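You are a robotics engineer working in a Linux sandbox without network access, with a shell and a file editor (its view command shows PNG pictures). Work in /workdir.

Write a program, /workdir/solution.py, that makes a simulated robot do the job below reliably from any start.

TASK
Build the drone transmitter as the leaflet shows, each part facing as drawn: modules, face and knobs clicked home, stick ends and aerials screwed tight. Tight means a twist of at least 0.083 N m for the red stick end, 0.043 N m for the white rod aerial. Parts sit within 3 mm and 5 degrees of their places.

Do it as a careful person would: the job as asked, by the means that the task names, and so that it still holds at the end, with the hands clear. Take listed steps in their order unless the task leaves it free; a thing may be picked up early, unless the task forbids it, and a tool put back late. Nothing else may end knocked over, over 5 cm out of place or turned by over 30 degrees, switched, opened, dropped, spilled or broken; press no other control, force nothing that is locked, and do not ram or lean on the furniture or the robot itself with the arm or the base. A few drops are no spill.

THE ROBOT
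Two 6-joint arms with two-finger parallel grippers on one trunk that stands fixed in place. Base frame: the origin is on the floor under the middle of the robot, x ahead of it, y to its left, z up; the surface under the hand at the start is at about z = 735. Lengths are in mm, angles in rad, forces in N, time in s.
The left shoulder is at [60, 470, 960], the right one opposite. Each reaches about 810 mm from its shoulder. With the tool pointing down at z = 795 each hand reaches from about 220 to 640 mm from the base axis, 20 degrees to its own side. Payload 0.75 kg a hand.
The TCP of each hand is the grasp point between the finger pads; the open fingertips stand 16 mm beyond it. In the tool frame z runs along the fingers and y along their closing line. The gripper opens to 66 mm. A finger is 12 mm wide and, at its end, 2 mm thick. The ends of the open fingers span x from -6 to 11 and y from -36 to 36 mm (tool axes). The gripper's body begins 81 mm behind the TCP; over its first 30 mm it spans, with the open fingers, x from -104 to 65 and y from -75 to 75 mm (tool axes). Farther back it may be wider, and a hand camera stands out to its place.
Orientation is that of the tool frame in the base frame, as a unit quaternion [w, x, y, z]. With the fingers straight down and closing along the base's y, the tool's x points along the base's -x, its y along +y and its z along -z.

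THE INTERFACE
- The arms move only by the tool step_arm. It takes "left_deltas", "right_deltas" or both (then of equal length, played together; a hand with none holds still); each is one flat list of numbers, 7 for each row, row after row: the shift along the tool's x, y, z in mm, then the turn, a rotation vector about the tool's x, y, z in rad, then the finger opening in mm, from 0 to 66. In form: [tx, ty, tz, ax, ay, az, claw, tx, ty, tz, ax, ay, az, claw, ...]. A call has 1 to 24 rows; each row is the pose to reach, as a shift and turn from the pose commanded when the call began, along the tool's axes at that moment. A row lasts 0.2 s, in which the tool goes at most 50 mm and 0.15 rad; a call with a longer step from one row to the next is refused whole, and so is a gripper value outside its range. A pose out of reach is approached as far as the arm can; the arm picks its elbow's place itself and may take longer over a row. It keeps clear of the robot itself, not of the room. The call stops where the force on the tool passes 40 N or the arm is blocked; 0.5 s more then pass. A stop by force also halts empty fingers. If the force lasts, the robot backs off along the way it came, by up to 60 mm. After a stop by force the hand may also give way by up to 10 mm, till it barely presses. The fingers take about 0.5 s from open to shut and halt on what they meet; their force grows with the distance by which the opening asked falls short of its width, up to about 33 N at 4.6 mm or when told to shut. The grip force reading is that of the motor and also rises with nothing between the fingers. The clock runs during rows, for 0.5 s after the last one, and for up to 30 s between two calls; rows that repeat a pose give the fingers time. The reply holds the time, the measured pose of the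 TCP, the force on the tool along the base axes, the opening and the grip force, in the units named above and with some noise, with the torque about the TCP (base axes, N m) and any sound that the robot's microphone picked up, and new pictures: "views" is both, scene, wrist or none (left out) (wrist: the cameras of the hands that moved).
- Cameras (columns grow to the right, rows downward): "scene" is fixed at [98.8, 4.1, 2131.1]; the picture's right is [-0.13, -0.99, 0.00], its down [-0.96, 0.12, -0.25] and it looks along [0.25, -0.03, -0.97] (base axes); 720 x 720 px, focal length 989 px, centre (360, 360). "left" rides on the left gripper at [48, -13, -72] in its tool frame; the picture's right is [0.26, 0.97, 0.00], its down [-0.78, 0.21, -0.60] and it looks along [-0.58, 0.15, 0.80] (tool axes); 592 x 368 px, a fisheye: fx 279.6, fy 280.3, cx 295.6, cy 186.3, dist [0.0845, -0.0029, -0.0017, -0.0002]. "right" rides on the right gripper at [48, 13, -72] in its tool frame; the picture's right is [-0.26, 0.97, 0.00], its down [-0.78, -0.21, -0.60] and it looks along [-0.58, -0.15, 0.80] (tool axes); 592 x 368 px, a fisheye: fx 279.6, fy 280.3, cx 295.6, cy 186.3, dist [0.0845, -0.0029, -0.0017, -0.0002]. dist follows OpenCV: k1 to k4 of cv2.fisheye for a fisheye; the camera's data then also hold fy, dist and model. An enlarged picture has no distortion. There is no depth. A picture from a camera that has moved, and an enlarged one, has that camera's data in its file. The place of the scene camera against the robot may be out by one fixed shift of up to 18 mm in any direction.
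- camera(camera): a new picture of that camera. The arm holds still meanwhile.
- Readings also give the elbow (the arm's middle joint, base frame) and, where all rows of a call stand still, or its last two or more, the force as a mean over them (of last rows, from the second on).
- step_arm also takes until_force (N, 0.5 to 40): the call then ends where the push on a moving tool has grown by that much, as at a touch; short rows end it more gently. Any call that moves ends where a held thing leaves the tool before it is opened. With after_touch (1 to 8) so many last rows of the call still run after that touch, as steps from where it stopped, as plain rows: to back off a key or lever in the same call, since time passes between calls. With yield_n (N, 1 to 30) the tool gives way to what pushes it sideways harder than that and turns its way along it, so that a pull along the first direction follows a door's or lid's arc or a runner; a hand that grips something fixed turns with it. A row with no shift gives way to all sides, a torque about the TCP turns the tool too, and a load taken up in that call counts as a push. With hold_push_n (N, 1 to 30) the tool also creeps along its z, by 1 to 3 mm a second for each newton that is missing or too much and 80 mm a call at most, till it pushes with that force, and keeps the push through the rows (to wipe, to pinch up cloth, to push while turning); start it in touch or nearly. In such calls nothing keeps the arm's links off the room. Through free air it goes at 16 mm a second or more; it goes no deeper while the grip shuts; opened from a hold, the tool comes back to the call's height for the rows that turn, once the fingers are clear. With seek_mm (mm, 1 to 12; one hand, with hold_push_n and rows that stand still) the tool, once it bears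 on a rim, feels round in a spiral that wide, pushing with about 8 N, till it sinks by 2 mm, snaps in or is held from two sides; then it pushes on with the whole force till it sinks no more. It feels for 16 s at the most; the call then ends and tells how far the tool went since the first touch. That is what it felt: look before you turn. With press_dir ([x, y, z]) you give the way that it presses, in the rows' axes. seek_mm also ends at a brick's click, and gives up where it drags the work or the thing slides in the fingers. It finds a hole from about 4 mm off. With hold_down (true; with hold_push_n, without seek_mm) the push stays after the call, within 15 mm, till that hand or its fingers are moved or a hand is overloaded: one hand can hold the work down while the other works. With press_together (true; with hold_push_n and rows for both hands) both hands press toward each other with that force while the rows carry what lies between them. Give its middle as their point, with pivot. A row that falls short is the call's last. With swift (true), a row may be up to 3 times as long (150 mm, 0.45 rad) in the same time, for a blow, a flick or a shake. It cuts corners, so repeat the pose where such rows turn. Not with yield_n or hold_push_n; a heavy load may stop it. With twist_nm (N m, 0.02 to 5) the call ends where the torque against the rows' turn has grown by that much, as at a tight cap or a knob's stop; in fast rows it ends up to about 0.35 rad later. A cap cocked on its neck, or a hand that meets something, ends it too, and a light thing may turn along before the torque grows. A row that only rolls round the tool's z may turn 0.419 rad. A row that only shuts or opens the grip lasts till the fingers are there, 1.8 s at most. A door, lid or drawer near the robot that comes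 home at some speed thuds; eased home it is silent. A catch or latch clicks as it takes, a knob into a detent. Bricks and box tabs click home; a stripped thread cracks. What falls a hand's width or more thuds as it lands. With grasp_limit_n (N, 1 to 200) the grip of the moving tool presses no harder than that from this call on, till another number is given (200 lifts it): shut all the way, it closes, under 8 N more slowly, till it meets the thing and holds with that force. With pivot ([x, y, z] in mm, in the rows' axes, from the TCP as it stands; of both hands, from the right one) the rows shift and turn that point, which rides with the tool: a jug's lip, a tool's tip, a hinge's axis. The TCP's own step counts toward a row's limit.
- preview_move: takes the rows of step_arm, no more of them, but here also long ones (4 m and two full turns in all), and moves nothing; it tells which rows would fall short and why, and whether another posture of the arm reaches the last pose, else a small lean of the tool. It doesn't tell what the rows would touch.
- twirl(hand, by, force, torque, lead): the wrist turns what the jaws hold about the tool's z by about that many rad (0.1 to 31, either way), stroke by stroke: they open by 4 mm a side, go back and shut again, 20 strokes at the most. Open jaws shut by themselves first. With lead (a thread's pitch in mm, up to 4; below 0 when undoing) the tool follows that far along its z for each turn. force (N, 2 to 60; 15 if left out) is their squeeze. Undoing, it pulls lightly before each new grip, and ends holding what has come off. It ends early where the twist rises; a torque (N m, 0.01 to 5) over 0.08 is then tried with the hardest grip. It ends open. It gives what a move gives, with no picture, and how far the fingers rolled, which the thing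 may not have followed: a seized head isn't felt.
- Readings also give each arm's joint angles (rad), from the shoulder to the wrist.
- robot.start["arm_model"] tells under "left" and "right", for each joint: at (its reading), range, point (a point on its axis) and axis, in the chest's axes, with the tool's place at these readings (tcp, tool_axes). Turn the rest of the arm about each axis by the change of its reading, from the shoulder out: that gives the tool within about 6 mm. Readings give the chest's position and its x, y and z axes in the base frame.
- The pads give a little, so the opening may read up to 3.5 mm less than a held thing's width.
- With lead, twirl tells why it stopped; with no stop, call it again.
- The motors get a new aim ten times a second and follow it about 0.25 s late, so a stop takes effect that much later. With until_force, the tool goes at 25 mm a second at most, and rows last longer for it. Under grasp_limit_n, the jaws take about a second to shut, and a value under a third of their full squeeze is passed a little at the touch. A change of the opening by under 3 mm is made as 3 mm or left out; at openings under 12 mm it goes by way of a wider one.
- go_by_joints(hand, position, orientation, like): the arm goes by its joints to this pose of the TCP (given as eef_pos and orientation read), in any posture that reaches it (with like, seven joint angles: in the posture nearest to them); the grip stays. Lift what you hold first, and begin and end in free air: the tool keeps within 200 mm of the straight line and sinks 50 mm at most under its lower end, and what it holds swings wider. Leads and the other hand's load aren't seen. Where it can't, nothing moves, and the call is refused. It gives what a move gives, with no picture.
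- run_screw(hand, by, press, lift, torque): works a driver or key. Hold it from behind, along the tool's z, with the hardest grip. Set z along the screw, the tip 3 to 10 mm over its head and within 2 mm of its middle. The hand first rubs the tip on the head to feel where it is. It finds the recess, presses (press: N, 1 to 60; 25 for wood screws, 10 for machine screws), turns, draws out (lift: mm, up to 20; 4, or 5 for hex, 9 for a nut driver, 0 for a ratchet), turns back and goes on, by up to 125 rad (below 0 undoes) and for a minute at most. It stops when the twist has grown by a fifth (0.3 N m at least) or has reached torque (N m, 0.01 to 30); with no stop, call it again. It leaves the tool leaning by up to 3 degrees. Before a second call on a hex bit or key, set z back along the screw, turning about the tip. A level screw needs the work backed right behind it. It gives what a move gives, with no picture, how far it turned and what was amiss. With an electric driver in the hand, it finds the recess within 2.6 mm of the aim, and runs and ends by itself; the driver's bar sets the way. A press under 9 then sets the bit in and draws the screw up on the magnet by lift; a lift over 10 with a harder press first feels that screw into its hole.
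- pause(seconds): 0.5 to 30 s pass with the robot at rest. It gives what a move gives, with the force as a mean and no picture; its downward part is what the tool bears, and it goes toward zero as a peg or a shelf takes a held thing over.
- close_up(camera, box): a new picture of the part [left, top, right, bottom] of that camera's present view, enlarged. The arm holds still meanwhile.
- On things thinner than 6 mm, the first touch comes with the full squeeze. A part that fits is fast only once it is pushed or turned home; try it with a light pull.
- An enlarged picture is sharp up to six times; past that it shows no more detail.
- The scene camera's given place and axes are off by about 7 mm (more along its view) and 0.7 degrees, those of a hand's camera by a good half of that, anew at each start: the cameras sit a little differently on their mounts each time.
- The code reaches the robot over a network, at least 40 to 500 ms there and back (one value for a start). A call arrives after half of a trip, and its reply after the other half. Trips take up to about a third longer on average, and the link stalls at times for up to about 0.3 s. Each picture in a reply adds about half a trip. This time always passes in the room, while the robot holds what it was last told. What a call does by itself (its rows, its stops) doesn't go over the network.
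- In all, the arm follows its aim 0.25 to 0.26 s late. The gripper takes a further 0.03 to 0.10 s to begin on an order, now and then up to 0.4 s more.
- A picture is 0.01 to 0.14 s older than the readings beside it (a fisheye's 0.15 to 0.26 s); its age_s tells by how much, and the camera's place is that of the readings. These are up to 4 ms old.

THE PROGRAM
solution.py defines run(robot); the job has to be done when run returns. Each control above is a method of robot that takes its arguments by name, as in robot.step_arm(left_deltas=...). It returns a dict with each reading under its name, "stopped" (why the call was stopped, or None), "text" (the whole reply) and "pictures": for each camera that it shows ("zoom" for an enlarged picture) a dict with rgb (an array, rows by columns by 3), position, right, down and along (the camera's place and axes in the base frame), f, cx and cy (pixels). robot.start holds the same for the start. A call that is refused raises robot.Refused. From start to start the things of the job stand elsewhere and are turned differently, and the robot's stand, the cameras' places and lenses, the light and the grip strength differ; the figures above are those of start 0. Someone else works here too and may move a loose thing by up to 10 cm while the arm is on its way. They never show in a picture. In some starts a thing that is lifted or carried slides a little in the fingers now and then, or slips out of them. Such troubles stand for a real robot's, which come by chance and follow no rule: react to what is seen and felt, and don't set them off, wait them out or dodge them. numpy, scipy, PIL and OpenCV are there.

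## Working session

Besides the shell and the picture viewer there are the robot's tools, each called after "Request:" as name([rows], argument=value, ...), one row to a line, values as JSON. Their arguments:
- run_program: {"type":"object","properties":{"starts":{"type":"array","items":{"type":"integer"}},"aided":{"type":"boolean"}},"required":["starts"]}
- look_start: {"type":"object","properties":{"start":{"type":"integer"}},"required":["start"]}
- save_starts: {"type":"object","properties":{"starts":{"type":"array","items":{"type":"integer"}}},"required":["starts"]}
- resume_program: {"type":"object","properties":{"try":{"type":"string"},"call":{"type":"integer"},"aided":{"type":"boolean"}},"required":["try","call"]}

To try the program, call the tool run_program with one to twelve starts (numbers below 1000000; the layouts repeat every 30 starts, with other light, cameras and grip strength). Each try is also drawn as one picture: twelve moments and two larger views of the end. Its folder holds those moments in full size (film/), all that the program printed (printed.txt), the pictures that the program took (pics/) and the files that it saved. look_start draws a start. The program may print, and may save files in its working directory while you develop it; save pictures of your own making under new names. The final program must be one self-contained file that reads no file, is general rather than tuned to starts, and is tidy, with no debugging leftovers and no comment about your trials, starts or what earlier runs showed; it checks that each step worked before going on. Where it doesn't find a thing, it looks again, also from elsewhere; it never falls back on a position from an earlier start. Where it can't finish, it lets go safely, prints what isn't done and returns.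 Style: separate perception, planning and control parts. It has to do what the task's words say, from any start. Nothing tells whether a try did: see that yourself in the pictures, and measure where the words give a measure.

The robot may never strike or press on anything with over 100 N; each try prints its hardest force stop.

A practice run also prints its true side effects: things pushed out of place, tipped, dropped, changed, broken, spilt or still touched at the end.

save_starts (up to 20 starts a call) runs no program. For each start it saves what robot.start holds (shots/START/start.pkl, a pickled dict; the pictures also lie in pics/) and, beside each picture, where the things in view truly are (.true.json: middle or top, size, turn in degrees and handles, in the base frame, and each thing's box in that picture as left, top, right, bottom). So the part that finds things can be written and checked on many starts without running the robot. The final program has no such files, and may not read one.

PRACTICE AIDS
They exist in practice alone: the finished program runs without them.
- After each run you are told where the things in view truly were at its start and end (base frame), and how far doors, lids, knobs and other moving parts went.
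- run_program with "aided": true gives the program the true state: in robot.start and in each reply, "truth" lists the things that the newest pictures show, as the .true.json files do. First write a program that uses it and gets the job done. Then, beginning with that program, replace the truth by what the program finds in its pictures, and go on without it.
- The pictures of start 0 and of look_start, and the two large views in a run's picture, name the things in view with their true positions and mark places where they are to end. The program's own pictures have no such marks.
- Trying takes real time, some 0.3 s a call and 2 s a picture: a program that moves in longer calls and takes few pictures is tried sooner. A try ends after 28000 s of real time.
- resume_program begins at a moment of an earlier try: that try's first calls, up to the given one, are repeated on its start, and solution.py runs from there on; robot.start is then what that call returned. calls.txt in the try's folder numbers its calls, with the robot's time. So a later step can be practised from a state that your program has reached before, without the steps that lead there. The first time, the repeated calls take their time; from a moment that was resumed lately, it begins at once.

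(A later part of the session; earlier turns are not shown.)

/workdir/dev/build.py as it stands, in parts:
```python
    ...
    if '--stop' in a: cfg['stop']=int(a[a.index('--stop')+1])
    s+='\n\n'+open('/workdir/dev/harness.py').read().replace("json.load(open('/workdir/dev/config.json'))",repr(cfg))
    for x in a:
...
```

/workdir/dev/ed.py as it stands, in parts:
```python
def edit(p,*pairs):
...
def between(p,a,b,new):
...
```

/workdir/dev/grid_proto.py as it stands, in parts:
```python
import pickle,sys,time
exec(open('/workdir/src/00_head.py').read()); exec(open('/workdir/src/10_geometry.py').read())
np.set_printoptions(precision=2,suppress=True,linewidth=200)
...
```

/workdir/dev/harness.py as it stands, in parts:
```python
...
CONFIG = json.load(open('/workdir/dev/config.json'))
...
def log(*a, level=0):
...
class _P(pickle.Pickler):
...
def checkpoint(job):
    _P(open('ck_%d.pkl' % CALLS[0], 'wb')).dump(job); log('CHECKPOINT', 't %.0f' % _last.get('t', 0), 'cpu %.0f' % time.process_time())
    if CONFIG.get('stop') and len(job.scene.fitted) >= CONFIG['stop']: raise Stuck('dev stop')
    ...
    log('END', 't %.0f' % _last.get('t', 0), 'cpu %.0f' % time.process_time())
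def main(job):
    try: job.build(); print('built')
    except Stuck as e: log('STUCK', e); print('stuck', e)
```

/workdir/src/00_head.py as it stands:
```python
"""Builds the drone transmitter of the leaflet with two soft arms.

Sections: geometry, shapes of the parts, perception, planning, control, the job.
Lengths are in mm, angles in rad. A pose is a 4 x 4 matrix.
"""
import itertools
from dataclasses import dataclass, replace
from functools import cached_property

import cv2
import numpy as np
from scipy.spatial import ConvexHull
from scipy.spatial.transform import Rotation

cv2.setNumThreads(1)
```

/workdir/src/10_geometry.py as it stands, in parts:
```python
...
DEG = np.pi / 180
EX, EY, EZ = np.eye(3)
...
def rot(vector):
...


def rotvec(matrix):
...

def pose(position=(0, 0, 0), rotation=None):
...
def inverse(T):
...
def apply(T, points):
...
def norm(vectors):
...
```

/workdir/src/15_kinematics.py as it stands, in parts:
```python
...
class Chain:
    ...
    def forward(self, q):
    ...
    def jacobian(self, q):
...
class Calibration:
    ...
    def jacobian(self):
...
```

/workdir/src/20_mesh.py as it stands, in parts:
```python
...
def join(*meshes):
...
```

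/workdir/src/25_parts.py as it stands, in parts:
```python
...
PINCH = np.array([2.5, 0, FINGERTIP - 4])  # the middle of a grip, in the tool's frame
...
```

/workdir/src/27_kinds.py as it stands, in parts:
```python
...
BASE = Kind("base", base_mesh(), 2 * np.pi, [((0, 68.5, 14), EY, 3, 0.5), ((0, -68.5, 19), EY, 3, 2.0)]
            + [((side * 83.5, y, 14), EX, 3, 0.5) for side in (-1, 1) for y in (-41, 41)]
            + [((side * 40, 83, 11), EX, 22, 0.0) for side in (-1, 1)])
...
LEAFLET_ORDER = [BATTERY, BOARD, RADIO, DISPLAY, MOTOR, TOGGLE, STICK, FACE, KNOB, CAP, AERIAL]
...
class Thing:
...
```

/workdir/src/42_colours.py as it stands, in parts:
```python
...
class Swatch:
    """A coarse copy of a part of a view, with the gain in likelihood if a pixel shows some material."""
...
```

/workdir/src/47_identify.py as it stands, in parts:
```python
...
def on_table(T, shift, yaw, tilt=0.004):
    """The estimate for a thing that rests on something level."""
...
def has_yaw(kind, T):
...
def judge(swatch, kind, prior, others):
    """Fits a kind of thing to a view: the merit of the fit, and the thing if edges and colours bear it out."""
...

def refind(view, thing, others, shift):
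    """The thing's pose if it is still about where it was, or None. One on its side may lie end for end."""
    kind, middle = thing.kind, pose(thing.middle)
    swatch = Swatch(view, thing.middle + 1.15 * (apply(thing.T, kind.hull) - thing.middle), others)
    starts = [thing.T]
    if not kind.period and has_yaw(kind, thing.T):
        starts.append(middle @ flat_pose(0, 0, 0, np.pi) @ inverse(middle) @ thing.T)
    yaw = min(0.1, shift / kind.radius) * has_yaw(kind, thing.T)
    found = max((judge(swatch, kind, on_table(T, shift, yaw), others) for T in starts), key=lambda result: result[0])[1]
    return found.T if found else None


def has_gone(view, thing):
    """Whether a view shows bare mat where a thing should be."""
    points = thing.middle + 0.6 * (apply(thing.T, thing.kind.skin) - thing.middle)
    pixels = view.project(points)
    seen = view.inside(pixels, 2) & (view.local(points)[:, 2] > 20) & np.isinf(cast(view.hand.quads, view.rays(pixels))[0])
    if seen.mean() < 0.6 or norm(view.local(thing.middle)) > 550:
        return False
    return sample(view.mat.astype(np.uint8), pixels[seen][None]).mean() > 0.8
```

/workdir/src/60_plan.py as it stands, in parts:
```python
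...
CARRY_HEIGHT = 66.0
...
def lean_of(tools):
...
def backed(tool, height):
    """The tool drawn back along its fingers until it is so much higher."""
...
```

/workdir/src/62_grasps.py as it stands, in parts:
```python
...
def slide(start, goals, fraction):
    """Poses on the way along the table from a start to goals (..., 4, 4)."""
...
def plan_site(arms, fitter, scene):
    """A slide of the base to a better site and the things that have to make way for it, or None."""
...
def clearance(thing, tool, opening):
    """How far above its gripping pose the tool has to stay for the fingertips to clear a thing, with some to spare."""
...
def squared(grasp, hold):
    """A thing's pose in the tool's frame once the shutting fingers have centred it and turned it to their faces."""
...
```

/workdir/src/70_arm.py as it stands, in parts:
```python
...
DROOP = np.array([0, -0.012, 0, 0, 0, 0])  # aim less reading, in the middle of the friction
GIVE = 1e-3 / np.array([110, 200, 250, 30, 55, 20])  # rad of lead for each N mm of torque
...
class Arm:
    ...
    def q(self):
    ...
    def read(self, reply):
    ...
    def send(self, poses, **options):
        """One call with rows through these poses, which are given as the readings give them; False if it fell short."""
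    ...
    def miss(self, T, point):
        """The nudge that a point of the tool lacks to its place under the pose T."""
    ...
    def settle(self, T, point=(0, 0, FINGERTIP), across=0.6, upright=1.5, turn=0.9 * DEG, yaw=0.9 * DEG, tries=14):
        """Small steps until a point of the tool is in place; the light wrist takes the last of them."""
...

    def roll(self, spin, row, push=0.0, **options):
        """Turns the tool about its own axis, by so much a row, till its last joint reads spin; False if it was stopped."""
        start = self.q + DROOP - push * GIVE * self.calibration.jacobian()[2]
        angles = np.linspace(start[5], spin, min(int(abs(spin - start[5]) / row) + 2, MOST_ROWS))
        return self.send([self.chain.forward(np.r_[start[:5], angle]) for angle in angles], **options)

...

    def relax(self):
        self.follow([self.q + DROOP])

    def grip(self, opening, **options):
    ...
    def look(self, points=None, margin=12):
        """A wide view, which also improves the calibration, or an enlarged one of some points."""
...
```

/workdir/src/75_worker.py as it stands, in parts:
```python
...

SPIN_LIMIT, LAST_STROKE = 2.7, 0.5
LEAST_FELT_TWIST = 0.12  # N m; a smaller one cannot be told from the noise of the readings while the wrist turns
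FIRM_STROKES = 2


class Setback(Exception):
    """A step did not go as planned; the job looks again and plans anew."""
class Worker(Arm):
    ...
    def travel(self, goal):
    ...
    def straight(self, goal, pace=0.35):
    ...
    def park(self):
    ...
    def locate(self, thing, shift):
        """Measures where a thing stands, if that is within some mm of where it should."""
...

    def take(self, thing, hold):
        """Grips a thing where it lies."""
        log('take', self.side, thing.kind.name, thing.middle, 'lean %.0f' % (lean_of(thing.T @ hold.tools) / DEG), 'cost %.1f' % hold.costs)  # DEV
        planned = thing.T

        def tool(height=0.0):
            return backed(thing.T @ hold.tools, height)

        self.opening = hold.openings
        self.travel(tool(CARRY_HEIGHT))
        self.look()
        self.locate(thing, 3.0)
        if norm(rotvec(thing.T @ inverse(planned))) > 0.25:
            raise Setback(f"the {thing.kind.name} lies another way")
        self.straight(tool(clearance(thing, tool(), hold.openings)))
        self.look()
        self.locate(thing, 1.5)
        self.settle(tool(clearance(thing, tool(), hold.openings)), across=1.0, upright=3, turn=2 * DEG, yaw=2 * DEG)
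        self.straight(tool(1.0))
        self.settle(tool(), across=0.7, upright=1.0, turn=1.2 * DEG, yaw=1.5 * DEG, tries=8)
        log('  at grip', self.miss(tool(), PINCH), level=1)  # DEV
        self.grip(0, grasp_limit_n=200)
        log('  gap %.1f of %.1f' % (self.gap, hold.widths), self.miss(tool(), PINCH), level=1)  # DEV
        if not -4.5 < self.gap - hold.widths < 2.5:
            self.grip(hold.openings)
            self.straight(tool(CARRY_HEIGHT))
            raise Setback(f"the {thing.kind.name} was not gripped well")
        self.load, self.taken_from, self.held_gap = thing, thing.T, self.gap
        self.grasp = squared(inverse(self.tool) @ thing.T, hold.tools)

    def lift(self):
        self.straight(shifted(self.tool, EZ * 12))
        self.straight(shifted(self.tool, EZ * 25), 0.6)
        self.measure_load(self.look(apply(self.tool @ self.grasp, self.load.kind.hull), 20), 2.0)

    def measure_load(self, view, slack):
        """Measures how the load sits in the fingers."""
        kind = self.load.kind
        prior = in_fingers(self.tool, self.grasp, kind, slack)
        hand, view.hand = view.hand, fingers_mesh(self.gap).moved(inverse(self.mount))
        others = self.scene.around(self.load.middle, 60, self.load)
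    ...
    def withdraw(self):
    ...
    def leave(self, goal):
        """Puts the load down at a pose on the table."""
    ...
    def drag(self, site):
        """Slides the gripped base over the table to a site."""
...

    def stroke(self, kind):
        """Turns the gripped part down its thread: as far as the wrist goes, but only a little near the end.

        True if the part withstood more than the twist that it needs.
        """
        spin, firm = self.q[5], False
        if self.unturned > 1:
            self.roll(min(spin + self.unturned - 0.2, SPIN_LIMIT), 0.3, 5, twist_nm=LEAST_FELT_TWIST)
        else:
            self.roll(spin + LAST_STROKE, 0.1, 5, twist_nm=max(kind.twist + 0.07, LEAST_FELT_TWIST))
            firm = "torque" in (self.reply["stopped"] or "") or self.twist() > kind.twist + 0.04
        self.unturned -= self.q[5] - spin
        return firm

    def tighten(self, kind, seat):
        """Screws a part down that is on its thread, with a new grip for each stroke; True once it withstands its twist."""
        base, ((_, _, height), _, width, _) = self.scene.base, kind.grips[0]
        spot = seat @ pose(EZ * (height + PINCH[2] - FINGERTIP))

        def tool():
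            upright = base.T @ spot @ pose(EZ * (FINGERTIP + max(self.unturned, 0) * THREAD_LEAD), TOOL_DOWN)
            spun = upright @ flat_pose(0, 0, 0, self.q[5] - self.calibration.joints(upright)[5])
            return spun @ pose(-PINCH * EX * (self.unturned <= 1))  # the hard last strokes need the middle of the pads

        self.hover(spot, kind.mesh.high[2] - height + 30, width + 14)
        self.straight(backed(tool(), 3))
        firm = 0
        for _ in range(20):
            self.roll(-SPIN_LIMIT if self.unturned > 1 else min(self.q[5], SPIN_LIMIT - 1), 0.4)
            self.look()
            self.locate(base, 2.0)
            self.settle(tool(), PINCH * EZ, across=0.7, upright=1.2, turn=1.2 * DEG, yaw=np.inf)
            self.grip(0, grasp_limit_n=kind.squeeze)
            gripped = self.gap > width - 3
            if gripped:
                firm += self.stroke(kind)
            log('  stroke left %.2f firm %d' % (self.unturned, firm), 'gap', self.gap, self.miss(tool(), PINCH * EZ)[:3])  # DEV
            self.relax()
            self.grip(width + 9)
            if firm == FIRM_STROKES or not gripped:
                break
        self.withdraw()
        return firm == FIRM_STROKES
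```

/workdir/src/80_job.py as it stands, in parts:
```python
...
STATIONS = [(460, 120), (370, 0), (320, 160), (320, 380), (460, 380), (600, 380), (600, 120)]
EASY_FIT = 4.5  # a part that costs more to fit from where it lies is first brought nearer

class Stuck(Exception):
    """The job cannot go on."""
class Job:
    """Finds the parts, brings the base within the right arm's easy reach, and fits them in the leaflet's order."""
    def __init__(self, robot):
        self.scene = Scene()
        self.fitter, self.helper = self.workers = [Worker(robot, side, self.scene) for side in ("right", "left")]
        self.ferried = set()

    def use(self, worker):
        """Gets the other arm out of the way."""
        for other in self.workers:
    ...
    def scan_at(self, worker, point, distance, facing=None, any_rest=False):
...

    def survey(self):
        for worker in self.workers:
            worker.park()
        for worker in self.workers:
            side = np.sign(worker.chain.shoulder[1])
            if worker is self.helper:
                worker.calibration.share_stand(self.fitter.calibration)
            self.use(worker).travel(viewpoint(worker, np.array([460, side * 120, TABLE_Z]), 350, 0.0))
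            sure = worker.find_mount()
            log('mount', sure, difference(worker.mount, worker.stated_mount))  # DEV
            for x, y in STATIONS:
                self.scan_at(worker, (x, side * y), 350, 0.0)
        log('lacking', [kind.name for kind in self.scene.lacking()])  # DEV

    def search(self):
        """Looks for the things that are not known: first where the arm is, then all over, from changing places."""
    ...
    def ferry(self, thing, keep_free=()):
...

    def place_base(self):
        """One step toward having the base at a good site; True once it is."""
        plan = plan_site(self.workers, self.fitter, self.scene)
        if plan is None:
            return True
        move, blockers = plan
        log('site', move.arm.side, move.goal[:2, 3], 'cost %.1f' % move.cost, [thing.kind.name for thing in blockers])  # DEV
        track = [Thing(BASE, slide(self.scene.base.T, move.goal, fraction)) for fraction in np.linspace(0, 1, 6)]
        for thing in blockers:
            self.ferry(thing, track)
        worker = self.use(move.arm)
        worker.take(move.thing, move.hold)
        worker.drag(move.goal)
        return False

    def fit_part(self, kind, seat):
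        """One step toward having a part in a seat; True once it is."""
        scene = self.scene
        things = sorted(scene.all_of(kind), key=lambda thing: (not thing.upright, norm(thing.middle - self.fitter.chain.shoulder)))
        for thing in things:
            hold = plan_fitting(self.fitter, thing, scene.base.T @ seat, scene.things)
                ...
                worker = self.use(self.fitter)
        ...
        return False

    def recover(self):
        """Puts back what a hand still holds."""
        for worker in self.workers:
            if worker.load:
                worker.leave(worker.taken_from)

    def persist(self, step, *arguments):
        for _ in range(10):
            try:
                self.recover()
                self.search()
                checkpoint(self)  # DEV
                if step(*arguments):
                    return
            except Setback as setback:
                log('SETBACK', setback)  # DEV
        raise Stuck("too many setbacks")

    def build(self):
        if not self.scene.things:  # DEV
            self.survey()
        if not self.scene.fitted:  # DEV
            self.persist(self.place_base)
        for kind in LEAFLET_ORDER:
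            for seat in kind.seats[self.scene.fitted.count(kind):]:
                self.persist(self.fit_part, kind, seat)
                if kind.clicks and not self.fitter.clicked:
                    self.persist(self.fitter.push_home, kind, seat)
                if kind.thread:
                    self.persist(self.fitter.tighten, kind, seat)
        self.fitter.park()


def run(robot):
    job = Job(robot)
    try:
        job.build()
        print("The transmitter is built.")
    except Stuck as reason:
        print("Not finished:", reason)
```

Request:
resume_program(try="025_start0", call=1397, aided=true)

```text
start 0: the program ran to its end; ended at 1879 s after 392 calls; force stops 0; side effects: none; picture: runs/030_start0/film.png
truly, at the start (base frame, mm): grey transmitter base middle [562.0, -70.0, 749.0], turned -30.0 degrees; green transmitter board middle [471.0, 98.0, 743.0], turned -75.0 degrees; teal transmitter battery middle [395.0, -94.0, 747.0], turned 27.0 degrees; control stick unit middle [667.0, 308.0, 762.0], turned 34.0 degrees; orange toggle switch unit middle [545.0, 272.0, 761.0], turned -176.0 degrees; silver vibration motor middle [381.0, 133.0, 748.0], turned -171.0 degrees; control stick unit middle [631.0, 155.0, 762.0], turned -92.0 degrees; orange toggle switch unit middle [395.0, 46.0, 761.0], turned -90.0 degrees; silver vibration motor middle [325.0, -137.0, 748.0], turned -176.0 degrees; blue display module middle [386.0, 292.0, 744.0], turned 163.0 degrees; silver radio module middle [637.0, 239.0, 744.0], turned -5.0 degrees; cream transmitter face middle [690.0, -339.0, 751.0], turned 161.0 degrees; red stick end middle [371.0, -212.0, 741.0], turned 86.0 degrees; yellow-topped knob middle [488.0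, -314.0, 742.0], turned -69.0 degrees; white rod aerial middle [366.0, -319.0, 793.0], turned -120.0 degrees; red stick end middle [388.0, -38.0, 741.0], turned -87.0 degrees
truly, at the end (base frame, mm): grey transmitter base middle [506.0, -351.0, 749.0], turned 4.0 degrees; control stick unit middle [559.0, -349.0, 768.0], turned 4.0 degrees; orange toggle switch unit middle [560.0, -306.0, 767.0], turned -176.0 degrees; control stick unit middle [455.0, -356.0, 768.0], turned -177.0 degrees; orange toggle switch unit middle [448.0, -314.0, 767.0], turned 4.0 degrees; blue display module middle [508.0, -365.0, 760.0], turned 4.0 degrees; cream transmitter face middle [507.0, -361.0, 772.0], turned 3.0 degrees; red stick end middle [455.0, -356.0, 795.0], turned 118.0 degrees; yellow-topped knob middle [531.0, -308.0, 782.0], turned -57.0 degrees; white rod aerial middle [366.0, -319.0, 793.0], turned -120.0 degrees; red stick end middle [388.0, -38.0, 741.0], turned -87.0 degrees; yellow-topped knob middle [477.0, -311.0, 782.0], turned 146.0 degrees; white rod aerial middle [343.0, -358.0, 793.0], turned -120.0 degrees; peg block middle [354.0, -338.0, 743.0], turned -120.0 degrees
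```

```bash
cd /workdir && W=190 dev/lg 030_start0 0 | grep -v REPLY
```

```text
1448 own off 2.5 row 0.10 tw 0.10 push 5 no rolled 0.50 0.05 0.01 gap 11.80 gf 33.40 -94.00 8.00
1457 own off 2.5 row 0.10 tw 0.12 push 5 no rolled 0.50 0.01 0.00 gap 11.40 gf 33.00 -115.00 8.00
1462 twirl off 2.5 tq 0.10 None 0.51 gap 19.80 [-0.8 -0.9 -1.6 | 0.0 -0.1 -28.5] -144.00 8.00
1474 twirl off 2.5 tq 0.12 None 0.51 gap 19.80 [-0.2 -0.3 0.0 | -0.0 -0.0 -28.2] -171.00 8.00
1483 own off 2.5 row 0.10 tw 0.11 push 5 no rolled 0.50 0.00 0.04 gap 11.40 gf 33.10 160.00 8.00
1490 own off 2.5 row 0.10 tw 0.11 push 5 no rolled 0.49 0.03 0.13 gap 11.80 gf 32.80 132.00 8.00
1503 own off 2.5 row 0.10 tw 0.11 push 5 no rolled 0.47 0.00 0.28 gap 11.40 gf 32.70 123.00 8.00
1512 own off 2.5 row 0.10 tw 0.12 push 5 no rolled 0.49 0.04 0.22 gap 11.40 gf 33.40 123.00 8.00
1523 own off 2.5 row 0.10 tw 0.15 push 5 no rolled 0.48 0.03 0.22 gap 11.40 gf 33.00 123.00 8.00
1535 own off 2.5 row 0.10 tw 0.20 push 5 no rolled 0.47 0.08 0.27 gap 11.40 gf 32.70 123.00 8.00
1543 own off 2.5 row 0.04 tw 0.12 push 5 no rolled 0.48 0.02 0.32 gap 11.40 gf 33.20 123.00 8.00
1555 own off 2.5 row 0.04 tw 0.15 push 5 no rolled 0.48 0.02 0.27 gap 11.40 gf 32.90 123.00 8.00
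1565 own off 2.5 row 0.04 tw 0.20 push 5 no rolled 0.48 0.04 0.20 gap 11.40 gf 32.90 123.00 8.00
1573 own off 2.5 row 0.25 tw 0.12 push 5 no rolled 0.47 -0.05 0.23 gap 11.40 gf 33.40 123.00 8.00
1581 own off 2.5 row 0.25 tw 0.15 push 5 no rolled 0.47 -0.01 0.29 gap 11.40 gf 33.00 123.00 8.00
1589 own off 2.5 row 0.25 tw 0.20 push 5 no rolled 0.48 -0.01 0.23 gap 11.40 gf 33.20 123.00 8.00
1601 own off 0.0 row 0.10 tw 0.12 push 5 no rolled 0.47 0.00 0.27 gap 11.40 gf 32.90 123.00 8.00
1611 own off 0.0 row 0.10 tw 0.15 push 5 no rolled 0.48 -0.01 0.22 gap 11.40 gf 32.60 123.00 8.00
1619 own off 0.0 row 0.10 tw 0.20 push 5 no rolled 0.48 0.02 0.28 gap 11.40 gf 33.00 123.00 8.00
1627 own off 0.0 row 0.04 tw 0.12 push 5 no rolled 0.49 0.04 0.27 gap 11.40 gf 32.50 123.00 8.00
1635 own off 0.0 row 0.04 tw 0.15 push 5 no rolled 0.49 0.02 0.26 gap 11.40 gf 33.30 123.00 8.00
1648 own off 0.0 row 0.04 tw 0.20 push 5 no rolled 0.48 0.00 0.26 gap 11.80 gf 33.30 123.00 8.00
1658 own off 0.0 row 0.25 tw 0.12 push 5 no rolled 0.47 0.05 0.31 gap 11.40 gf 32.70 123.00 8.00
1668 own off 0.0 row 0.25 tw 0.15 push 5 no rolled 0.47 0.03 0.24 gap 11.40 gf 33.50 123.00 8.00
1681 own off 0.0 row 0.25 tw 0.20 push 5 no rolled 0.47 0.03 0.27 gap 11.40 gf 33.30 123.00 8.00
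1699 twirl off 2.5 tq 0.11 the twist at the wrist rose to the torque asked for 0.12 gap 20.50 [1.1 0.5 0.6 | -0.2 -0.3 -26.1] 122.00 7.00
1707 twirl off 2.5 tq 0.14 the twist at the wrist rose to the torque asked for 0.12 gap 20.50 [0.6 -0.5 0.2 | -0.1 -0.1 -27.2] 124.00 7.00
1716 twirl off 2.5 tq 0.18 None 0.51 gap 40.70 [1.3 -0.3 -2.3 | 0.8 -0.6 -46.9] 119.00 4.00
1723 twirl off 2.5 tq 0.24 None 0.51 gap 20.50 [1.8 -0.3 0.8 | -0.1 0.1 -28.5] 119.00 4.00
1729 twirl off 0.0 tq 0.11 None 0.49 gap 20.10 [-1.0 -0.3 -0.4 | -0.1 0.3 0.1] 120.00 4.00
1738 twirl off 0.0 tq 0.14 None 0.51 gap 66.10 [-0.0 0.1 0.4 | -0.2 0.0 -1.6] 118.00 4.00
1748 twirl off 0.0 tq 0.18 None 0.51 gap 20.50 [0.6 -0.6 0.2 | -0.1 -0.1 -28.5] 119.00 4.00
1753 twirl off 0.0 tq 0.24 None 0.51 gap 20.50 [0.5 0.4 0.1 | 0.4 -0.1 -27.9] 118.00 4.00
1756 END t 1879 cpu 6
```

```bash
cd /workdir
cat > /tmp/e.py <<'E'
exec(open('/workdir/dev/ed.py').read())
between('src/70_arm.py','    def roll(self','    def relax','''    def roll(self, spin, push=0.0):
        """Turns the tool about its own axis till its last joint reads spin, pushing with so many N."""
        start = self.q + DROOP - push * GIVE * self.calibration.jacobian()[2]
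        angles = np.linspace(start[5], spin, int(abs(spin - start[5]) / (0.3 if push else 0.4)) + 2)
        return self.send([self.chain.forward(np.r_[start[:5], angle]) for angle in angles])

    @property
    def twist(self):
        """The torque that holds against a roll of the tool."""
        return -np.array(self.reply[self.side + "_torque"]) @ self.tool[:3, 2]

''')
edit('src/75_worker.py',('''SPIN_LIMIT, LAST_STROKE = 2.7, 0.5
LEAST_FELT_TWIST = 0.12  # N m; a smaller one cannot be told from the noise of the readings while the wrist turns
FIRM_STROKES = 2
''','''SPIN_LIMIT, LAST_STROKE = 2.7, 0.55
TWIST_MARGIN, FIRM_READINGS = 0.045, 2  # a part is tight once so many readings pass its twist by this much (N m)
'''))
between('src/75_worker.py','    def stroke(self','    def tighten','''    def stroke(self, kind):
        """Turns the gripped part down its thread: as far as the wrist goes, but only in small steps near the end.

        Returns how many of these steps met more than the twist that the part needs.
        """
        spin, firm = self.q[5], 0
        if self.unturned > LAST_STROKE:
            self.roll(min(spin + self.unturned - 0.15, SPIN_LIMIT), 5)
        else:
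            for angle in np.linspace(0, LAST_STROKE, 7)[1:]:
                self.roll(spin + angle, 5)
                firm += self.twist > kind.twist + TWIST_MARGIN
                log('  twist %.2f' % self.twist, level=1)  # DEV
                if firm == FIRM_READINGS:
                    break
        self.unturned -= self.q[5] - spin
        return firm

''')
edit('src/75_worker.py',('(self.unturned <= 1))  # the hard last strokes need the middle of the pads','(self.unturned <= LAST_STROKE))  # the last strokes need the pads\' middle'),
('self.roll(-SPIN_LIMIT if self.unturned > 1 else min(self.q[5], SPIN_LIMIT - 1), 0.4)','self.roll(-SPIN_LIMIT if self.unturned > LAST_STROKE else min(self.q[5], SPIN_LIMIT - 1))'),
('if firm == FIRM_STROKES or','if firm >= FIRM_READINGS or'),('return firm == FIRM_STROKES','return firm >= FIRM_READINGS'))
between('src/75_worker.py','    def take(self','    def lift','''    def take(self, thing, hold):
        """Grips a thing where it lies; a hold that goes wrong is shunned from then on."""
        log('take', self.side, thing.kind.name, thing.middle, 'lean %.0f' % (lean_of(thing.T @ hold.tools) / DEG), 'cost %.1f' % hold.costs)  # DEV
        self.failures.append(thing.T @ hold.tools)
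        self.reach_for(thing, hold)
        self.grip(0, grasp_limit_n=200)
        log('  gap %.1f of %.1f' % (self.gap, hold.widths), self.miss(thing.T @ hold.tools, PINCH), level=1)  # DEV
        if not -4.5 < self.gap - hold.widths < 2.5:
            self.grip(hold.openings)
            self.withdraw()
            raise Setback(f"the {thing.kind.name} was not gripped well")
        self.failures.pop()
        self.load, self.taken_from, self.held_gap = thing, thing.T, self.gap
        self.grasp = squared(inverse(self.tool) @ thing.T, hold.tools)

    def reach_for(self, thing, hold):
        """Brings the open fingers around a thing, measuring its place twice on the way."""
        planned = thing.T

        def tool(height=0.0):
            return backed(thing.T @ hold.tools, height)

        self.opening = hold.openings
        self.travel(tool(CARRY_HEIGHT))
        self.look()
        self.locate(thing, 3.0)
        if norm(rotvec(thing.T @ inverse(planned))) > 0.25 or norm(thing.T[:3, 3] - planned[:3, 3]) > 15:
            raise Setback(f"the {thing.kind.name} lies otherwise")
        self.straight(tool(clearance(thing, tool(), hold.openings)))
        self.look()
        self.locate(thing, 1.5)
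        if norm(rotvec(thing.T @ inverse(planned))) > 0.4:
            raise Setback(f"the {thing.kind.name} lies otherwise")
        self.settle(tool(clearance(thing, tool(), hold.openings)), across=1.0, upright=3, turn=2 * DEG, yaw=2 * DEG)
        self.straight(tool(1.0))
        self.settle(tool(), across=0.7, upright=1.0, turn=1.2 * DEG, yaw=1.5 * DEG, tries=8)
        log('  at grip', self.miss(tool(), PINCH), level=1)  # DEV
        if norm(self.miss(tool(), PINCH)[:3]) > 4:
            self.withdraw()
            raise Setback(f"the fingers do not get around the {thing.kind.name}")

''')
between('src/47_identify.py','def refind','def has_gone','''def refind(view, thing, others, shift):
    """The thing's pose if it is still about where it was, or None. It may turn out to lie end for end."""
    kind, middle = thing.kind, pose(thing.middle)
    swatch = Swatch(view, thing.middle + 1.15 * (apply(thing.T, kind.hull) - thing.middle), others)
    yaw = min(0.1, shift / kind.radius) * has_yaw(kind, thing.T)
    merit, found = judge(swatch, kind, on_table(thing.T, shift, yaw), others)
    if kind.lies or (has_yaw(kind, thing.T) and not (kind.period == np.pi and thing.upright)):
        over = middle @ pose(rotation=rot(np.pi * (EZ if yaw else EX))) @ inverse(middle) @ thing.T
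        other_merit, other = judge(swatch, kind, on_table(over, shift, yaw), others)
        found = other if other_merit > 1.06 * merit else found
    return found.T if found else None


''')
between('src/80_job.py','    def place_base','    def fit_part','''    def place_base(self):
        """One step toward having the base at a good site; True once it is."""
        base = self.scene.base
        if self.site is not None and norm(base.middle - self.site) < 25:
            return True
        plan = plan_site(self.workers, self.fitter, self.scene)
        if plan is None:
            self.site = base.middle
            return True
        move, blockers = plan
        log('site', move.arm.side, move.goal[:2, 3], 'cost %.1f' % move.cost, [thing.kind.name for thing in blockers])  # DEV
        track = [Thing(BASE, slide(base.T, move.goal, fraction)) for fraction in np.linspace(0, 1, 6)]
        for thing in blockers:
            self.ferry(thing, track)
        worker = self.use(move.arm)
        worker.take(move.thing, move.hold)
        worker.drag(move.goal)
        return False

''')
between('src/80_job.py','    def recover',None,'''    def recover(self):
        """After a setback: puts back what a hand still holds, and looks at the place again."""
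        for worker in self.workers:
            if not worker.parked:
                if worker.load:
                    worker.leave(worker.taken_from)
                self.scan_at(worker, apply(worker.tool, PINCH), 300, any_rest=True)

    def persist(self, step, *arguments):
        """Repeats a step until it is done, with everything found and the base at a good site."""
        setback = None
        for _ in range(MOST_ATTEMPTS):
            try:
                if setback:
                    self.recover()
                setback = None
                self.search()
                checkpoint(self)  # DEV
                if self.place_base() and step(*arguments):
                    return
            except Setback as error:
                setback = error
                log('SETBACK', setback)  # DEV
        raise Stuck(setback or "the same step was tried too often")

    def build(self):
        self.survey()
        for kind, seat in STEPS[self.done:]:
            self.persist(self.fit_part, kind, seat)
            if kind.clicks and not self.fitter.clicked:
                self.persist(self.fitter.push_home, kind, seat)
            if kind.thread:
                self.persist(self.fitter.tighten, kind, seat)
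            self.done += 1

    def stand_clear(self):
        """Puts down what a hand holds and takes both hands away from the work."""
        for worker in sorted(self.workers, key=lambda worker: worker.parked):
            with suppress(Setback, worker.robot.Refused):
                if worker.load:
                    worker.leave(worker.taken_from)
            with suppress(Setback, worker.robot.Refused):
                worker.park()


def run(robot):
    job = Job(robot)
    try:
        job.build()
        print("The transmitter is built.")
    except (Stuck, Setback, robot.Refused) as reason:
        print(f"Stopped: {reason}. Not done:", ", ".join(kind.name for kind, _ in STEPS[job.done:]))
    job.stand_clear()
''')
edit('src/80_job.py',('''        self.ferried = set()
''','''        self.ferried = set()
        self.site = None  # where the base was found to stand well
        self.done = 0  # how many of the steps are finished
'''),('''EASY_FIT = 4.5 ''','''STEPS = [(kind, seat) for kind in LEAFLET_ORDER for seat in kind.seats]
MOST_ATTEMPTS = 16
EASY_FIT = 4.5 '''),
('''    def survey(self):
''','''    def survey(self):
        """Finds the cameras' true places on the hands, and looks over the whole table."""
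'''))
edit('src/00_head.py',('import itertools\n','import itertools\nfrom contextlib import suppress\n'))
edit('dev/harness.py',('''def main(job):
    try: job.build(); print('built')
    except Stuck as e: log('STUCK', e); print('stuck', e)
''','''def main(job):
    if job.scene.things:
        job.survey = lambda: None
        if len(job.scene.fitted) > job.done:
            kind, seat = STEPS[job.done]
            if kind.clicks and not job.fitter.clicked: job.persist(job.fitter.push_home, kind, seat)
            if kind.thread: job.persist(job.fitter.tighten, kind, seat)
            job.done += 1
    try: job.build(); print('built')
    except (Stuck, Setback) as e: log('STUCK', e); print('stuck', e)
    if not CONFIG.get('stop'): job.stand_clear()
'''),('''    _P(open('ck_%d.pkl' % CALLS[0], 'wb')).dump(job);''','''    s = job.__dict__.pop('survey', None); _P(open('ck_%d.pkl' % CALLS[0], 'wb')).dump(job);'''))
E
python3 /tmp/e.py && cat > dev/exp_survey.py <<'E'
def experiment(job):
    job.survey()
    try: job.search()
    except Stuck as e: log('STUCK', e)
    pickle.dump([(t.kind.name, t.T) for t in job.scene.things], open('things.pkl', 'wb'))
E
python3 dev/build.py; du -sh runs; df -h /workdir | tail -1
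```

```text
2508 lines {}
3.0G	runs
/dev/vda        252G  6.0G   76G   8% /
```

Request:
run_program(starts=[1,2,3,4,5,6,7,8])

```text
start 1: the program ran to its end; ended at 1974 s after 1541 calls; force stops 0; side effects: none; picture: runs/031_start1/film.png
truly, at the start (base frame, mm): grey transmitter base middle [513.0, -116.0, 749.0], turned 38.0 degrees; green transmitter board middle [543.0, 370.0, 743.0], turned -74.0 degrees; teal transmitter battery middle [365.0, 193.0, 747.0], turned -105.0 degrees; control stick unit middle [510.0, 98.0, 762.0], turned -161.0 degrees; orange toggle switch unit middle [323.0, 54.0, 761.0], turned -162.0 degrees; silver vibration motor middle [423.0, 354.0, 748.0], turned -155.0 degrees; control stick unit middle [614.0, 57.0, 762.0], turned -167.0 degrees; orange toggle switch unit middle [328.0, -86.0, 761.0], turned 97.0 degrees; silver vibration motor middle [450.0, 46.0, 748.0], turned 32.0 degrees; blue display module middle [642.0, 240.0, 744.0], turned 129.0 degrees; silver radio module middle [345.0, 4.0, 744.0], turned -174.0 degrees; cream transmitter face middle [532.0, -380.0, 751.0], turned 103.0 degrees; red stick end middle [371.0, 40.0, 741.0], turned -25.0 degrees; yellow-topped knob middle [394.0, -301.0, 742.0], turned -176.0 degrees; white rod aerial middle [379.0, -373.0, 793.0], turned -121.0 degrees; red stick end middle [304.0, -171.0, 741.0], turned 172.0 degrees
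truly, at the end (base frame, mm): grey transmitter base middle [425.0, -212.0, 749.0], turned 38.0 degrees; teal transmitter battery middle [460.0, -258.0, 753.0], turned 38.0 degrees; control stick unit middle [385.0, -246.0, 768.0], turned -143.0 degrees; orange toggle switch unit middle [444.0, -146.0, 767.0], turned -142.0 degrees; silver vibration motor middle [502.0, -220.0, 754.0], turned -143.0 degrees; control stick unit middle [467.0, -183.0, 768.0], turned -143.0 degrees; orange toggle switch unit middle [356.0, -215.0, 767.0], turned 39.0 degrees; silver vibration motor middle [413.0, -289.0, 754.0], turned -79.0 degrees; blue display module middle [434.0, -224.0, 760.0], turned 38.0 degrees; silver radio module middle [411.0, -195.0, 759.0], turned -142.0 degrees; cream transmitter face middle [431.0, -221.0, 772.0], turned 37.0 degrees; red stick end middle [467.0, -183.0, 795.0], turned -44.0 degrees; yellow-topped knob middle [378.0, -196.0, 782.0], turned -91.0 degrees; white rod aerial middle [379.0, -373.0, 793.0], turned -121.0 degrees; red stick end middle [385.0, -246.0, 795.0], turned 105.0 degrees; yellow-topped knob middle [421.0, -163.0, 782.0], turned 152.0 degrees
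stuck the aerial cannot be found

start 2: the program ran to its end; ended at 1338 s after 1097 calls; force stops 0; side effects: none; picture: runs/031_start2/film.png
truly, at the start (base frame, mm): grey transmitter base middle [568.0, 11.0, 749.0], turned -164.0 degrees; green transmitter board middle [373.0, 8.0, 743.0], turned 26.0 degrees; teal transmitter battery middle [387.0, 337.0, 747.0], turned 101.0 degrees; control stick unit middle [673.0, 218.0, 762.0], turned 141.0 degrees; orange toggle switch unit middle [538.0, 261.0, 761.0], turned 128.0 degrees; silver vibration motor middle [365.0, -73.0, 748.0], turned -4.0 degrees; control stick unit middle [527.0, 412.0, 762.0], turned 71.0 degrees; orange toggle switch unit middle [280.0, 146.0, 761.0], turned 9.0 degrees; silver vibration motor middle [477.0, 137.0, 748.0], turned 170.0 degrees; blue display module middle [359.0, 257.0, 744.0], turned 145.0 degrees; silver radio module middle [304.0, 375.0, 744.0], turned -33.0 degrees; cream transmitter face middle [604.0, -230.0, 751.0], turned 6.0 degrees; red stick end middle [380.0, -152.0, 741.0], turned 170.0 degrees; yellow-topped knob middle [319.0, -78.0, 742.0], turned 107.0 degrees; white rod aerial middle [445.0, -321.0, 793.0], turned -95.0 degrees; red stick end middle [436.0, -74.0, 741.0], turned -106.0 degrees
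truly, at the end (base frame, mm): grey transmitter base middle [388.0, -181.0, 749.0], turned -179.0 degrees; green transmitter board middle [388.0, -184.0, 749.0], turned -178.0 degrees; teal transmitter battery middle [387.0, -124.0, 753.0], turned -179.0 degrees; control stick unit middle [673.0, 218.0, 762.0], turned 141.0 degrees; orange toggle switch unit middle [333.0, -222.0, 767.0], turned 1.0 degrees; silver vibration motor middle [443.0, -126.0, 754.0], turned 86.0 degrees; control stick unit middle [527.0, 412.0, 762.0], turned 71.0 degrees; orange toggle switch unit middle [445.0, -220.0, 767.0], turned 1.0 degrees; silver vibration motor middle [331.0, -129.0, 754.0], turned 170.0 degrees; blue display module middle [388.0, -166.0, 760.0], turned -179.0 degrees; silver radio module middle [389.0, -203.0, 759.0], turned 2.0 degrees; cream transmitter face middle [604.0, -230.0, 751.0], turned 6.0 degrees; red stick end middle [401.0, -457.0, 741.0], turned 30.0 degrees; yellow-topped knob middle [322.0, -10.0, 742.0], turned 108.0 degrees; white rod aerial middle [445.0, -321.0, 793.0], turned -95.0 degrees; red stick end middle [479.0, -496.0, 741.0], turned 30.0 degrees
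stuck the toggle switch cannot be found

start 3: the program ran to its end; ended at 460 s after 415 calls; force stops 1, the hardest at 40 N; side effects: none; picture: runs/031_start3/film.png
truly, at the start (base frame, mm): grey transmitter base middle [544.0, 152.0, 749.0], turned 70.0 degrees; green transmitter board middle [357.0, 453.0, 743.0], turned 170.0 degrees; teal transmitter battery middle [294.0, 117.0, 747.0], turned -148.0 degrees; control stick unit middle [596.0, 383.0, 762.0], turned 80.0 degrees; orange toggle switch unit middle [302.0, 302.0, 761.0], turned 163.0 degrees; silver vibration motor middle [278.0, 217.0, 748.0], turned -164.0 degrees; control stick unit middle [384.0, 253.0, 762.0], turned 101.0 degrees; orange toggle switch unit middle [322.0, 538.0, 761.0], turned -23.0 degrees; silver vibration motor middle [368.0, 65.0, 748.0], turned 59.0 degrees; blue display module middle [474.0, 542.0, 744.0], turned -73.0 degrees; silver radio module middle [407.0, 49.0, 744.0], turned 99.0 degrees; cream transmitter face middle [505.0, -94.0, 751.0], turned 79.0 degrees; red stick end middle [280.0, -222.0, 741.0], turned 169.0 degrees; yellow-topped knob middle [306.0, -36.0, 742.0], turned -169.0 degrees; white rod aerial middle [426.0, -257.0, 793.0], turned -99.0 degrees; red stick end middle [344.0, -125.0, 741.0], turned 108.0 degrees
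truly, at the end (base frame, mm): grey transmitter base middle [370.0, -135.0, 749.0], turned 41.0 degrees; green transmitter board middle [357.0, 453.0, 743.0], turned 170.0 degrees; teal transmitter battery middle [459.0, -416.0, 758.0], turned -90.0 degrees; control stick unit middle [596.0, 383.0, 762.0], turned 80.0 degrees; orange toggle switch unit middle [302.0, 302.0, 761.0], turned 163.0 degrees; silver vibration motor middle [278.0, 217.0, 748.0], turned -164.0 degrees; control stick unit middle [384.0, 253.0, 762.0], turned 101.0 degrees; orange toggle switch unit middle [322.0, 538.0, 761.0], turned -23.0 degrees; silver vibration motor middle [368.0, 65.0, 748.0], turned 59.0 degrees; blue display module middle [474.0, 542.0, 744.0], turned -73.0 degrees; silver radio module middle [278.0, 22.0, 744.0], turned 90.0 degrees; cream transmitter face middle [404.0, -320.0, 751.0], turned 104.0 degrees; red stick end middle [280.0, -222.0, 741.0], turned 169.0 degrees; yellow-topped knob middle [306.0, -36.0, 742.0], turned -169.0 degrees; white rod aerial middle [404.0, -433.0, 793.0], turned -77.0 degrees; red stick end middle [576.0, -438.0, 741.0], turned 180.0 degrees
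stuck the battery cannot be found

start 4: the program ran to its end; ended at 1161 s after 854 calls; force stops 0; side effects: none; picture: runs/031_start4/film.png
truly, at the start (base frame, mm): grey transmitter base middle [521.0, -138.0, 749.0], turned -88.0 degrees; green transmitter board middle [481.0, 14.0, 743.0], turned -88.0 degrees; teal transmitter battery middle [385.0, 137.0, 747.0], turned -104.0 degrees; control stick unit middle [390.0, -20.0, 762.0], turned 12.0 degrees; orange toggle switch unit middle [504.0, 206.0, 761.0], turned -60.0 degrees; silver vibration motor middle [620.0, 44.0, 748.0], turned 115.0 degrees; control stick unit middle [305.0, 139.0, 762.0], turned -28.0 degrees; orange toggle switch unit middle [318.0, -54.0, 761.0], turned -77.0 degrees; silver vibration motor middle [372.0, -112.0, 748.0], turned -168.0 degrees; blue display module middle [326.0, 245.0, 744.0], turned -122.0 degrees; silver radio module middle [573.0, 59.0, 744.0], turned -56.0 degrees; cream transmitter face middle [492.0, -362.0, 751.0], turned -111.0 degrees; red stick end middle [447.0, 102.0, 741.0], turned -55.0 degrees; yellow-topped knob middle [244.0, -35.0, 742.0], turned -152.0 degrees; white rod aerial middle [299.0, -393.0, 793.0], turned -113.0 degrees; red stick end middle [371.0, -533.0, 741.0], turned -37.0 degrees
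truly, at the end (base frame, mm): grey transmitter base middle [389.0, -183.0, 749.0], turned -90.0 degrees; green transmitter board middle [392.0, -184.0, 749.0], turned -90.0 degrees; teal transmitter battery middle [331.0, -184.0, 753.0], turned -90.0 degrees; control stick unit middle [390.0, -20.0, 762.0], turned 12.0 degrees; orange toggle switch unit middle [504.0, 206.0, 761.0], turned -60.0 degrees; silver vibration motor middle [335.0, -239.0, 754.0], turned -33.0 degrees; control stick unit middle [305.0, 139.0, 762.0], turned -28.0 degrees; orange toggle switch unit middle [429.0, -127.0, 767.0], turned -90.0 degrees; silver vibration motor middle [335.0, -127.0, 754.0], turned 162.0 degrees; blue display module middle [374.0, -184.0, 760.0], turned -90.0 degrees; silver radio module middle [411.0, -184.0, 759.0], turned -90.0 degrees; cream transmitter face middle [492.0, -362.0, 751.0], turned -111.0 degrees; red stick end middle [447.0, 102.0, 741.0], turned -55.0 degrees; yellow-topped knob middle [244.0, -35.0, 742.0], turned -152.0 degrees; white rod aerial middle [299.0, -393.0, 793.0], turned -113.0 degrees; red stick end middle [371.0, -533.0, 741.0], turned -37.0 degrees
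stuck the toggle switch cannot be found

start 5: the program ran to its end; ended at 1095 s after 860 calls; force stops 0; side effects: none; picture: runs/031_start5/film.png
truly, at the start (base frame, mm): grey transmitter base middle [475.0, -131.0, 749.0], turned -178.0 degrees; green transmitter board middle [551.0, 59.0, 743.0], turned 9.0 degrees; teal transmitter battery middle [623.0, -123.0, 747.0], turned 41.0 degrees; control stick unit middle [482.0, 336.0, 762.0], turned 135.0 degrees; orange toggle switch unit middle [616.0, 121.0, 761.0], turned 87.0 degrees; silver vibration motor middle [491.0, 9.0, 748.0], turned -70.0 degrees; control stick unit middle [456.0, 80.0, 762.0], turned -17.0 degrees; orange toggle switch unit middle [304.0, 234.0, 761.0], turned -142.0 degrees; silver vibration motor middle [460.0, 234.0, 748.0], turned -118.0 degrees; blue display module middle [367.0, 73.0, 744.0], turned 48.0 degrees; silver radio module middle [397.0, -260.0, 744.0], turned 147.0 degrees; cream transmitter face middle [542.0, -358.0, 751.0], turned 37.0 degrees; red stick end middle [285.0, 46.0, 741.0], turned -93.0 degrees; yellow-topped knob middle [326.0, -122.0, 742.0], turned -97.0 degrees; white rod aerial middle [378.0, -366.0, 793.0], turned -95.0 degrees; red stick end middle [534.0, -17.0, 741.0], turned 113.0 degrees
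truly, at the end (base frame, mm): grey transmitter base middle [415.0, -217.0, 749.0], turned -178.0 degrees; green transmitter board middle [415.0, -221.0, 749.0], turned -178.0 degrees; teal transmitter battery middle [413.0, -160.0, 753.0], turned -178.0 degrees; control stick unit middle [482.0, 336.0, 762.0], turned 135.0 degrees; orange toggle switch unit middle [616.0, 121.0, 761.0], turned 87.0 degrees; silver vibration motor middle [469.0, -162.0, 754.0], turned -129.0 degrees; control stick unit middle [456.0, 80.0, 762.0], turned -17.0 degrees; orange toggle switch unit middle [472.0, -256.0, 767.0], turned -177.0 degrees; silver vibration motor middle [357.0, -166.0, 754.0], turned -161.0 degrees; blue display module middle [415.0, -203.0, 760.0], turned -178.0 degrees; silver radio module middle [416.0, -240.0, 759.0], turned 2.0 degrees; cream transmitter face middle [542.0, -358.0, 751.0], turned 37.0 degrees; red stick end middle [285.0, 46.0, 741.0], turned -93.0 degrees; yellow-topped knob middle [326.0, -122.0, 742.0], turned -97.0 degrees; white rod aerial middle [378.0, -366.0, 793.0], turned -95.0 degrees; red stick end middle [534.0, -17.0, 741.0], turned 113.0 degrees
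stuck the aerial cannot be found

start 6: the program ran to its end; ended at 1102 s after 975 calls; force stops 12, the hardest at 50 N; side effects: none; picture: runs/031_start6/film.png
truly, at the start (base frame, mm): grey transmitter base middle [472.0, -120.0, 749.0], turned 80.0 degrees; green transmitter board middle [502.0, 53.0, 743.0], turned 91.0 degrees; teal transmitter battery middle [331.0, -90.0, 747.0], turned -139.0 degrees; control stick unit middle [600.0, 277.0, 762.0], turned 43.0 degrees; orange toggle switch unit middle [452.0, 347.0, 761.0], turned 21.0 degrees; silver vibration motor middle [285.0, 46.0, 748.0], turned 14.0 degrees; control stick unit middle [335.0, -14.0, 762.0], turned 175.0 degrees; orange toggle switch unit middle [565.0, 4.0, 761.0], turned 101.0 degrees; silver vibration motor middle [581.0, 82.0, 748.0], turned -115.0 degrees; blue display module middle [456.0, 149.0, 744.0], turned 54.0 degrees; silver radio module middle [399.0, 240.0, 744.0], turned 146.0 degrees; cream transmitter face middle [551.0, -457.0, 751.0], turned 95.0 degrees; red stick end middle [437.0, 70.0, 741.0], turned -124.0 degrees; yellow-topped knob middle [642.0, -106.0, 742.0], turned 68.0 degrees; white rod aerial middle [373.0, -333.0, 793.0], turned -125.0 degrees; red stick end middle [338.0, 41.0, 741.0], turned -78.0 degrees
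truly, at the end (base frame, mm): grey transmitter base middle [425.0, -202.0, 749.0], turned 80.0 degrees; green transmitter board middle [421.0, -202.0, 749.0], turned 80.0 degrees; teal transmitter battery middle [481.0, -212.0, 753.0], turned 80.0 degrees; control stick unit middle [600.0, 277.0, 762.0], turned 43.0 degrees; orange toggle switch unit middle [452.0, 347.0, 761.0], turned 21.0 degrees; silver vibration motor middle [285.0, 46.0, 748.0], turned 14.0 degrees; control stick unit middle [335.0, -14.0, 762.0], turned 175.0 degrees; orange toggle switch unit middle [565.0, 4.0, 761.0], turned 101.0 degrees; silver vibration motor middle [581.0, 82.0, 748.0], turned -115.0 degrees; blue display module middle [439.0, -205.0, 761.0], turned 81.0 degrees; silver radio module middle [403.0, -198.0, 759.0], turned -100.0 degrees; cream transmitter face middle [551.0, -457.0, 751.0], turned 95.0 degrees; red stick end middle [437.0, 70.0, 741.0], turned -124.0 degrees; yellow-topped knob middle [642.0, -106.0, 742.0], turned 68.0 degrees; white rod aerial middle [373.0, -333.0, 793.0], turned -125.0 degrees; red stick end middle [338.0, 41.0, 741.0], turned -78.0 degrees
stuck the same step was tried too often

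start 7: the program ran to its end; ended at 2221 s after 1970 calls; force stops 0; side effects: none; picture: runs/031_start7/film.png
truly, at the start (base frame, mm): grey transmitter base middle [481.0, -85.0, 749.0], turned -92.0 degrees; green transmitter board middle [588.0, 353.0, 743.0], turned 62.0 degrees; teal transmitter battery middle [332.0, 18.0, 747.0], turned 143.0 degrees; control stick unit middle [448.0, 146.0, 762.0], turned -126.0 degrees; orange toggle switch unit middle [581.0, 258.0, 761.0], turned 10.0 degrees; silver vibration motor middle [335.0, -161.0, 748.0], turned -31.0 degrees; control stick unit middle [548.0, 54.0, 762.0], turned -57.0 degrees; orange toggle switch unit middle [281.0, 115.0, 761.0], turned 120.0 degrees; silver vibration motor middle [505.0, 223.0, 748.0], turned 142.0 degrees; blue display module middle [329.0, 274.0, 744.0], turned -65.0 degrees; silver radio module middle [532.0, 122.0, 744.0], turned 42.0 degrees; cream transmitter face middle [522.0, -315.0, 751.0], turned -82.0 degrees; red stick end middle [370.0, 159.0, 741.0], turned 120.0 degrees; yellow-topped knob middle [291.0, -391.0, 742.0], turned 154.0 degrees; white rod aerial middle [374.0, -239.0, 793.0], turned -97.0 degrees; red stick end middle [407.0, -350.0, 741.0], turned 79.0 degrees
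truly, at the end (base frame, mm): grey transmitter base middle [477.0, -367.0, 749.0], turned -117.0 degrees; green transmitter board middle [480.0, -368.0, 749.0], turned -117.0 degrees; teal transmitter battery middle [426.0, -341.0, 753.0], turned -117.0 degrees; control stick unit middle [452.0, -412.0, 768.0], turned -117.0 degrees; orange toggle switch unit middle [488.0, -435.0, 767.0], turned 63.0 degrees; control stick unit middle [498.0, -319.0, 768.0], turned -117.0 degrees; orange toggle switch unit middle [539.0, -335.0, 767.0], turned 63.0 degrees; silver vibration motor middle [404.0, -392.0, 754.0], turned 22.0 degrees; blue display module middle [464.0, -360.0, 760.0], turned -117.0 degrees; silver radio module middle [497.0, -377.0, 759.0], turned 63.0 degrees; cream transmitter face middle [468.0, -362.0, 772.0], turned -117.0 degrees; red stick end middle [452.0, -412.0, 795.0], turned 91.0 degrees; yellow-topped knob middle [526.0, -361.0, 782.0], turned 156.0 degrees; white rod aerial middle [522.0, -434.0, 803.0], turned -132.0 degrees; red stick end middle [498.0, -319.0, 795.0], turned 130.0 degrees; yellow-topped knob middle [502.0, -409.0, 782.0], turned -154.0 degrees
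built

start 8: the program ran to its end; ended at 1178 s after 914 calls; force stops 0; side effects: none; picture: runs/031_start8/film.png
truly, at the start (base frame, mm): grey transmitter base middle [510.0, -37.0, 749.0], turned 176.0 degrees; green transmitter board middle [585.0, 220.0, 743.0], turned 61.0 degrees; teal transmitter battery middle [319.0, 42.0, 747.0], turned -30.0 degrees; control stick unit middle [358.0, 116.0, 762.0], turned -111.0 degrees; orange toggle switch unit middle [283.0, 233.0, 761.0], turned -86.0 degrees; silver vibration motor middle [527.0, 136.0, 748.0], turned 103.0 degrees; control stick unit middle [322.0, 366.0, 762.0], turned 0.0 degrees; orange toggle switch unit middle [466.0, 335.0, 761.0], turned 168.0 degrees; silver vibration motor middle [329.0, 263.0, 748.0], turned 173.0 degrees; blue display module middle [623.0, 376.0, 744.0], turned 164.0 degrees; silver radio module middle [370.0, 179.0, 744.0], turned 32.0 degrees; cream transmitter face middle [543.0, -290.0, 751.0], turned -8.0 degrees; red stick end middle [378.0, -457.0, 741.0], turned -48.0 degrees; yellow-topped knob middle [452.0, 77.0, 742.0], turned -45.0 degrees; white rod aerial middle [307.0, -292.0, 793.0], turned -114.0 degrees; red stick end middle [381.0, -294.0, 741.0], turned -164.0 degrees
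truly, at the end (base frame, mm): grey transmitter base middle [380.0, -170.0, 749.0], turned -123.0 degrees; green transmitter board middle [383.0, -172.0, 749.0], turned -123.0 degrees; teal transmitter battery middle [332.0, -140.0, 753.0], turned -123.0 degrees; control stick unit middle [358.0, 116.0, 762.0], turned -111.0 degrees; orange toggle switch unit middle [445.0, -145.0, 767.0], turned -122.0 degrees; silver vibration motor middle [365.0, -94.0, 754.0], turned 86.0 degrees; control stick unit middle [322.0, 366.0, 762.0], turned 0.0 degrees; orange toggle switch unit middle [384.0, -239.0, 767.0], turned 58.0 degrees; silver vibration motor middle [305.0, -189.0, 754.0], turned -125.0 degrees; blue display module middle [368.0, -162.0, 760.0], turned -123.0 degrees; silver radio module middle [399.0, -182.0, 759.0], turned 57.0 degrees; cream transmitter face middle [543.0, -290.0, 751.0], turned -8.0 degrees; red stick end middle [378.0, -457.0, 741.0], turned -48.0 degrees; yellow-topped knob middle [452.0, 77.0, 742.0], turned -45.0 degrees; white rod aerial middle [307.0, -292.0, 793.0], turned -114.0 degrees; red stick end middle [381.0, -294.0, 741.0], turned -164.0 degrees
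stuck the toggle switch cannot be found
```

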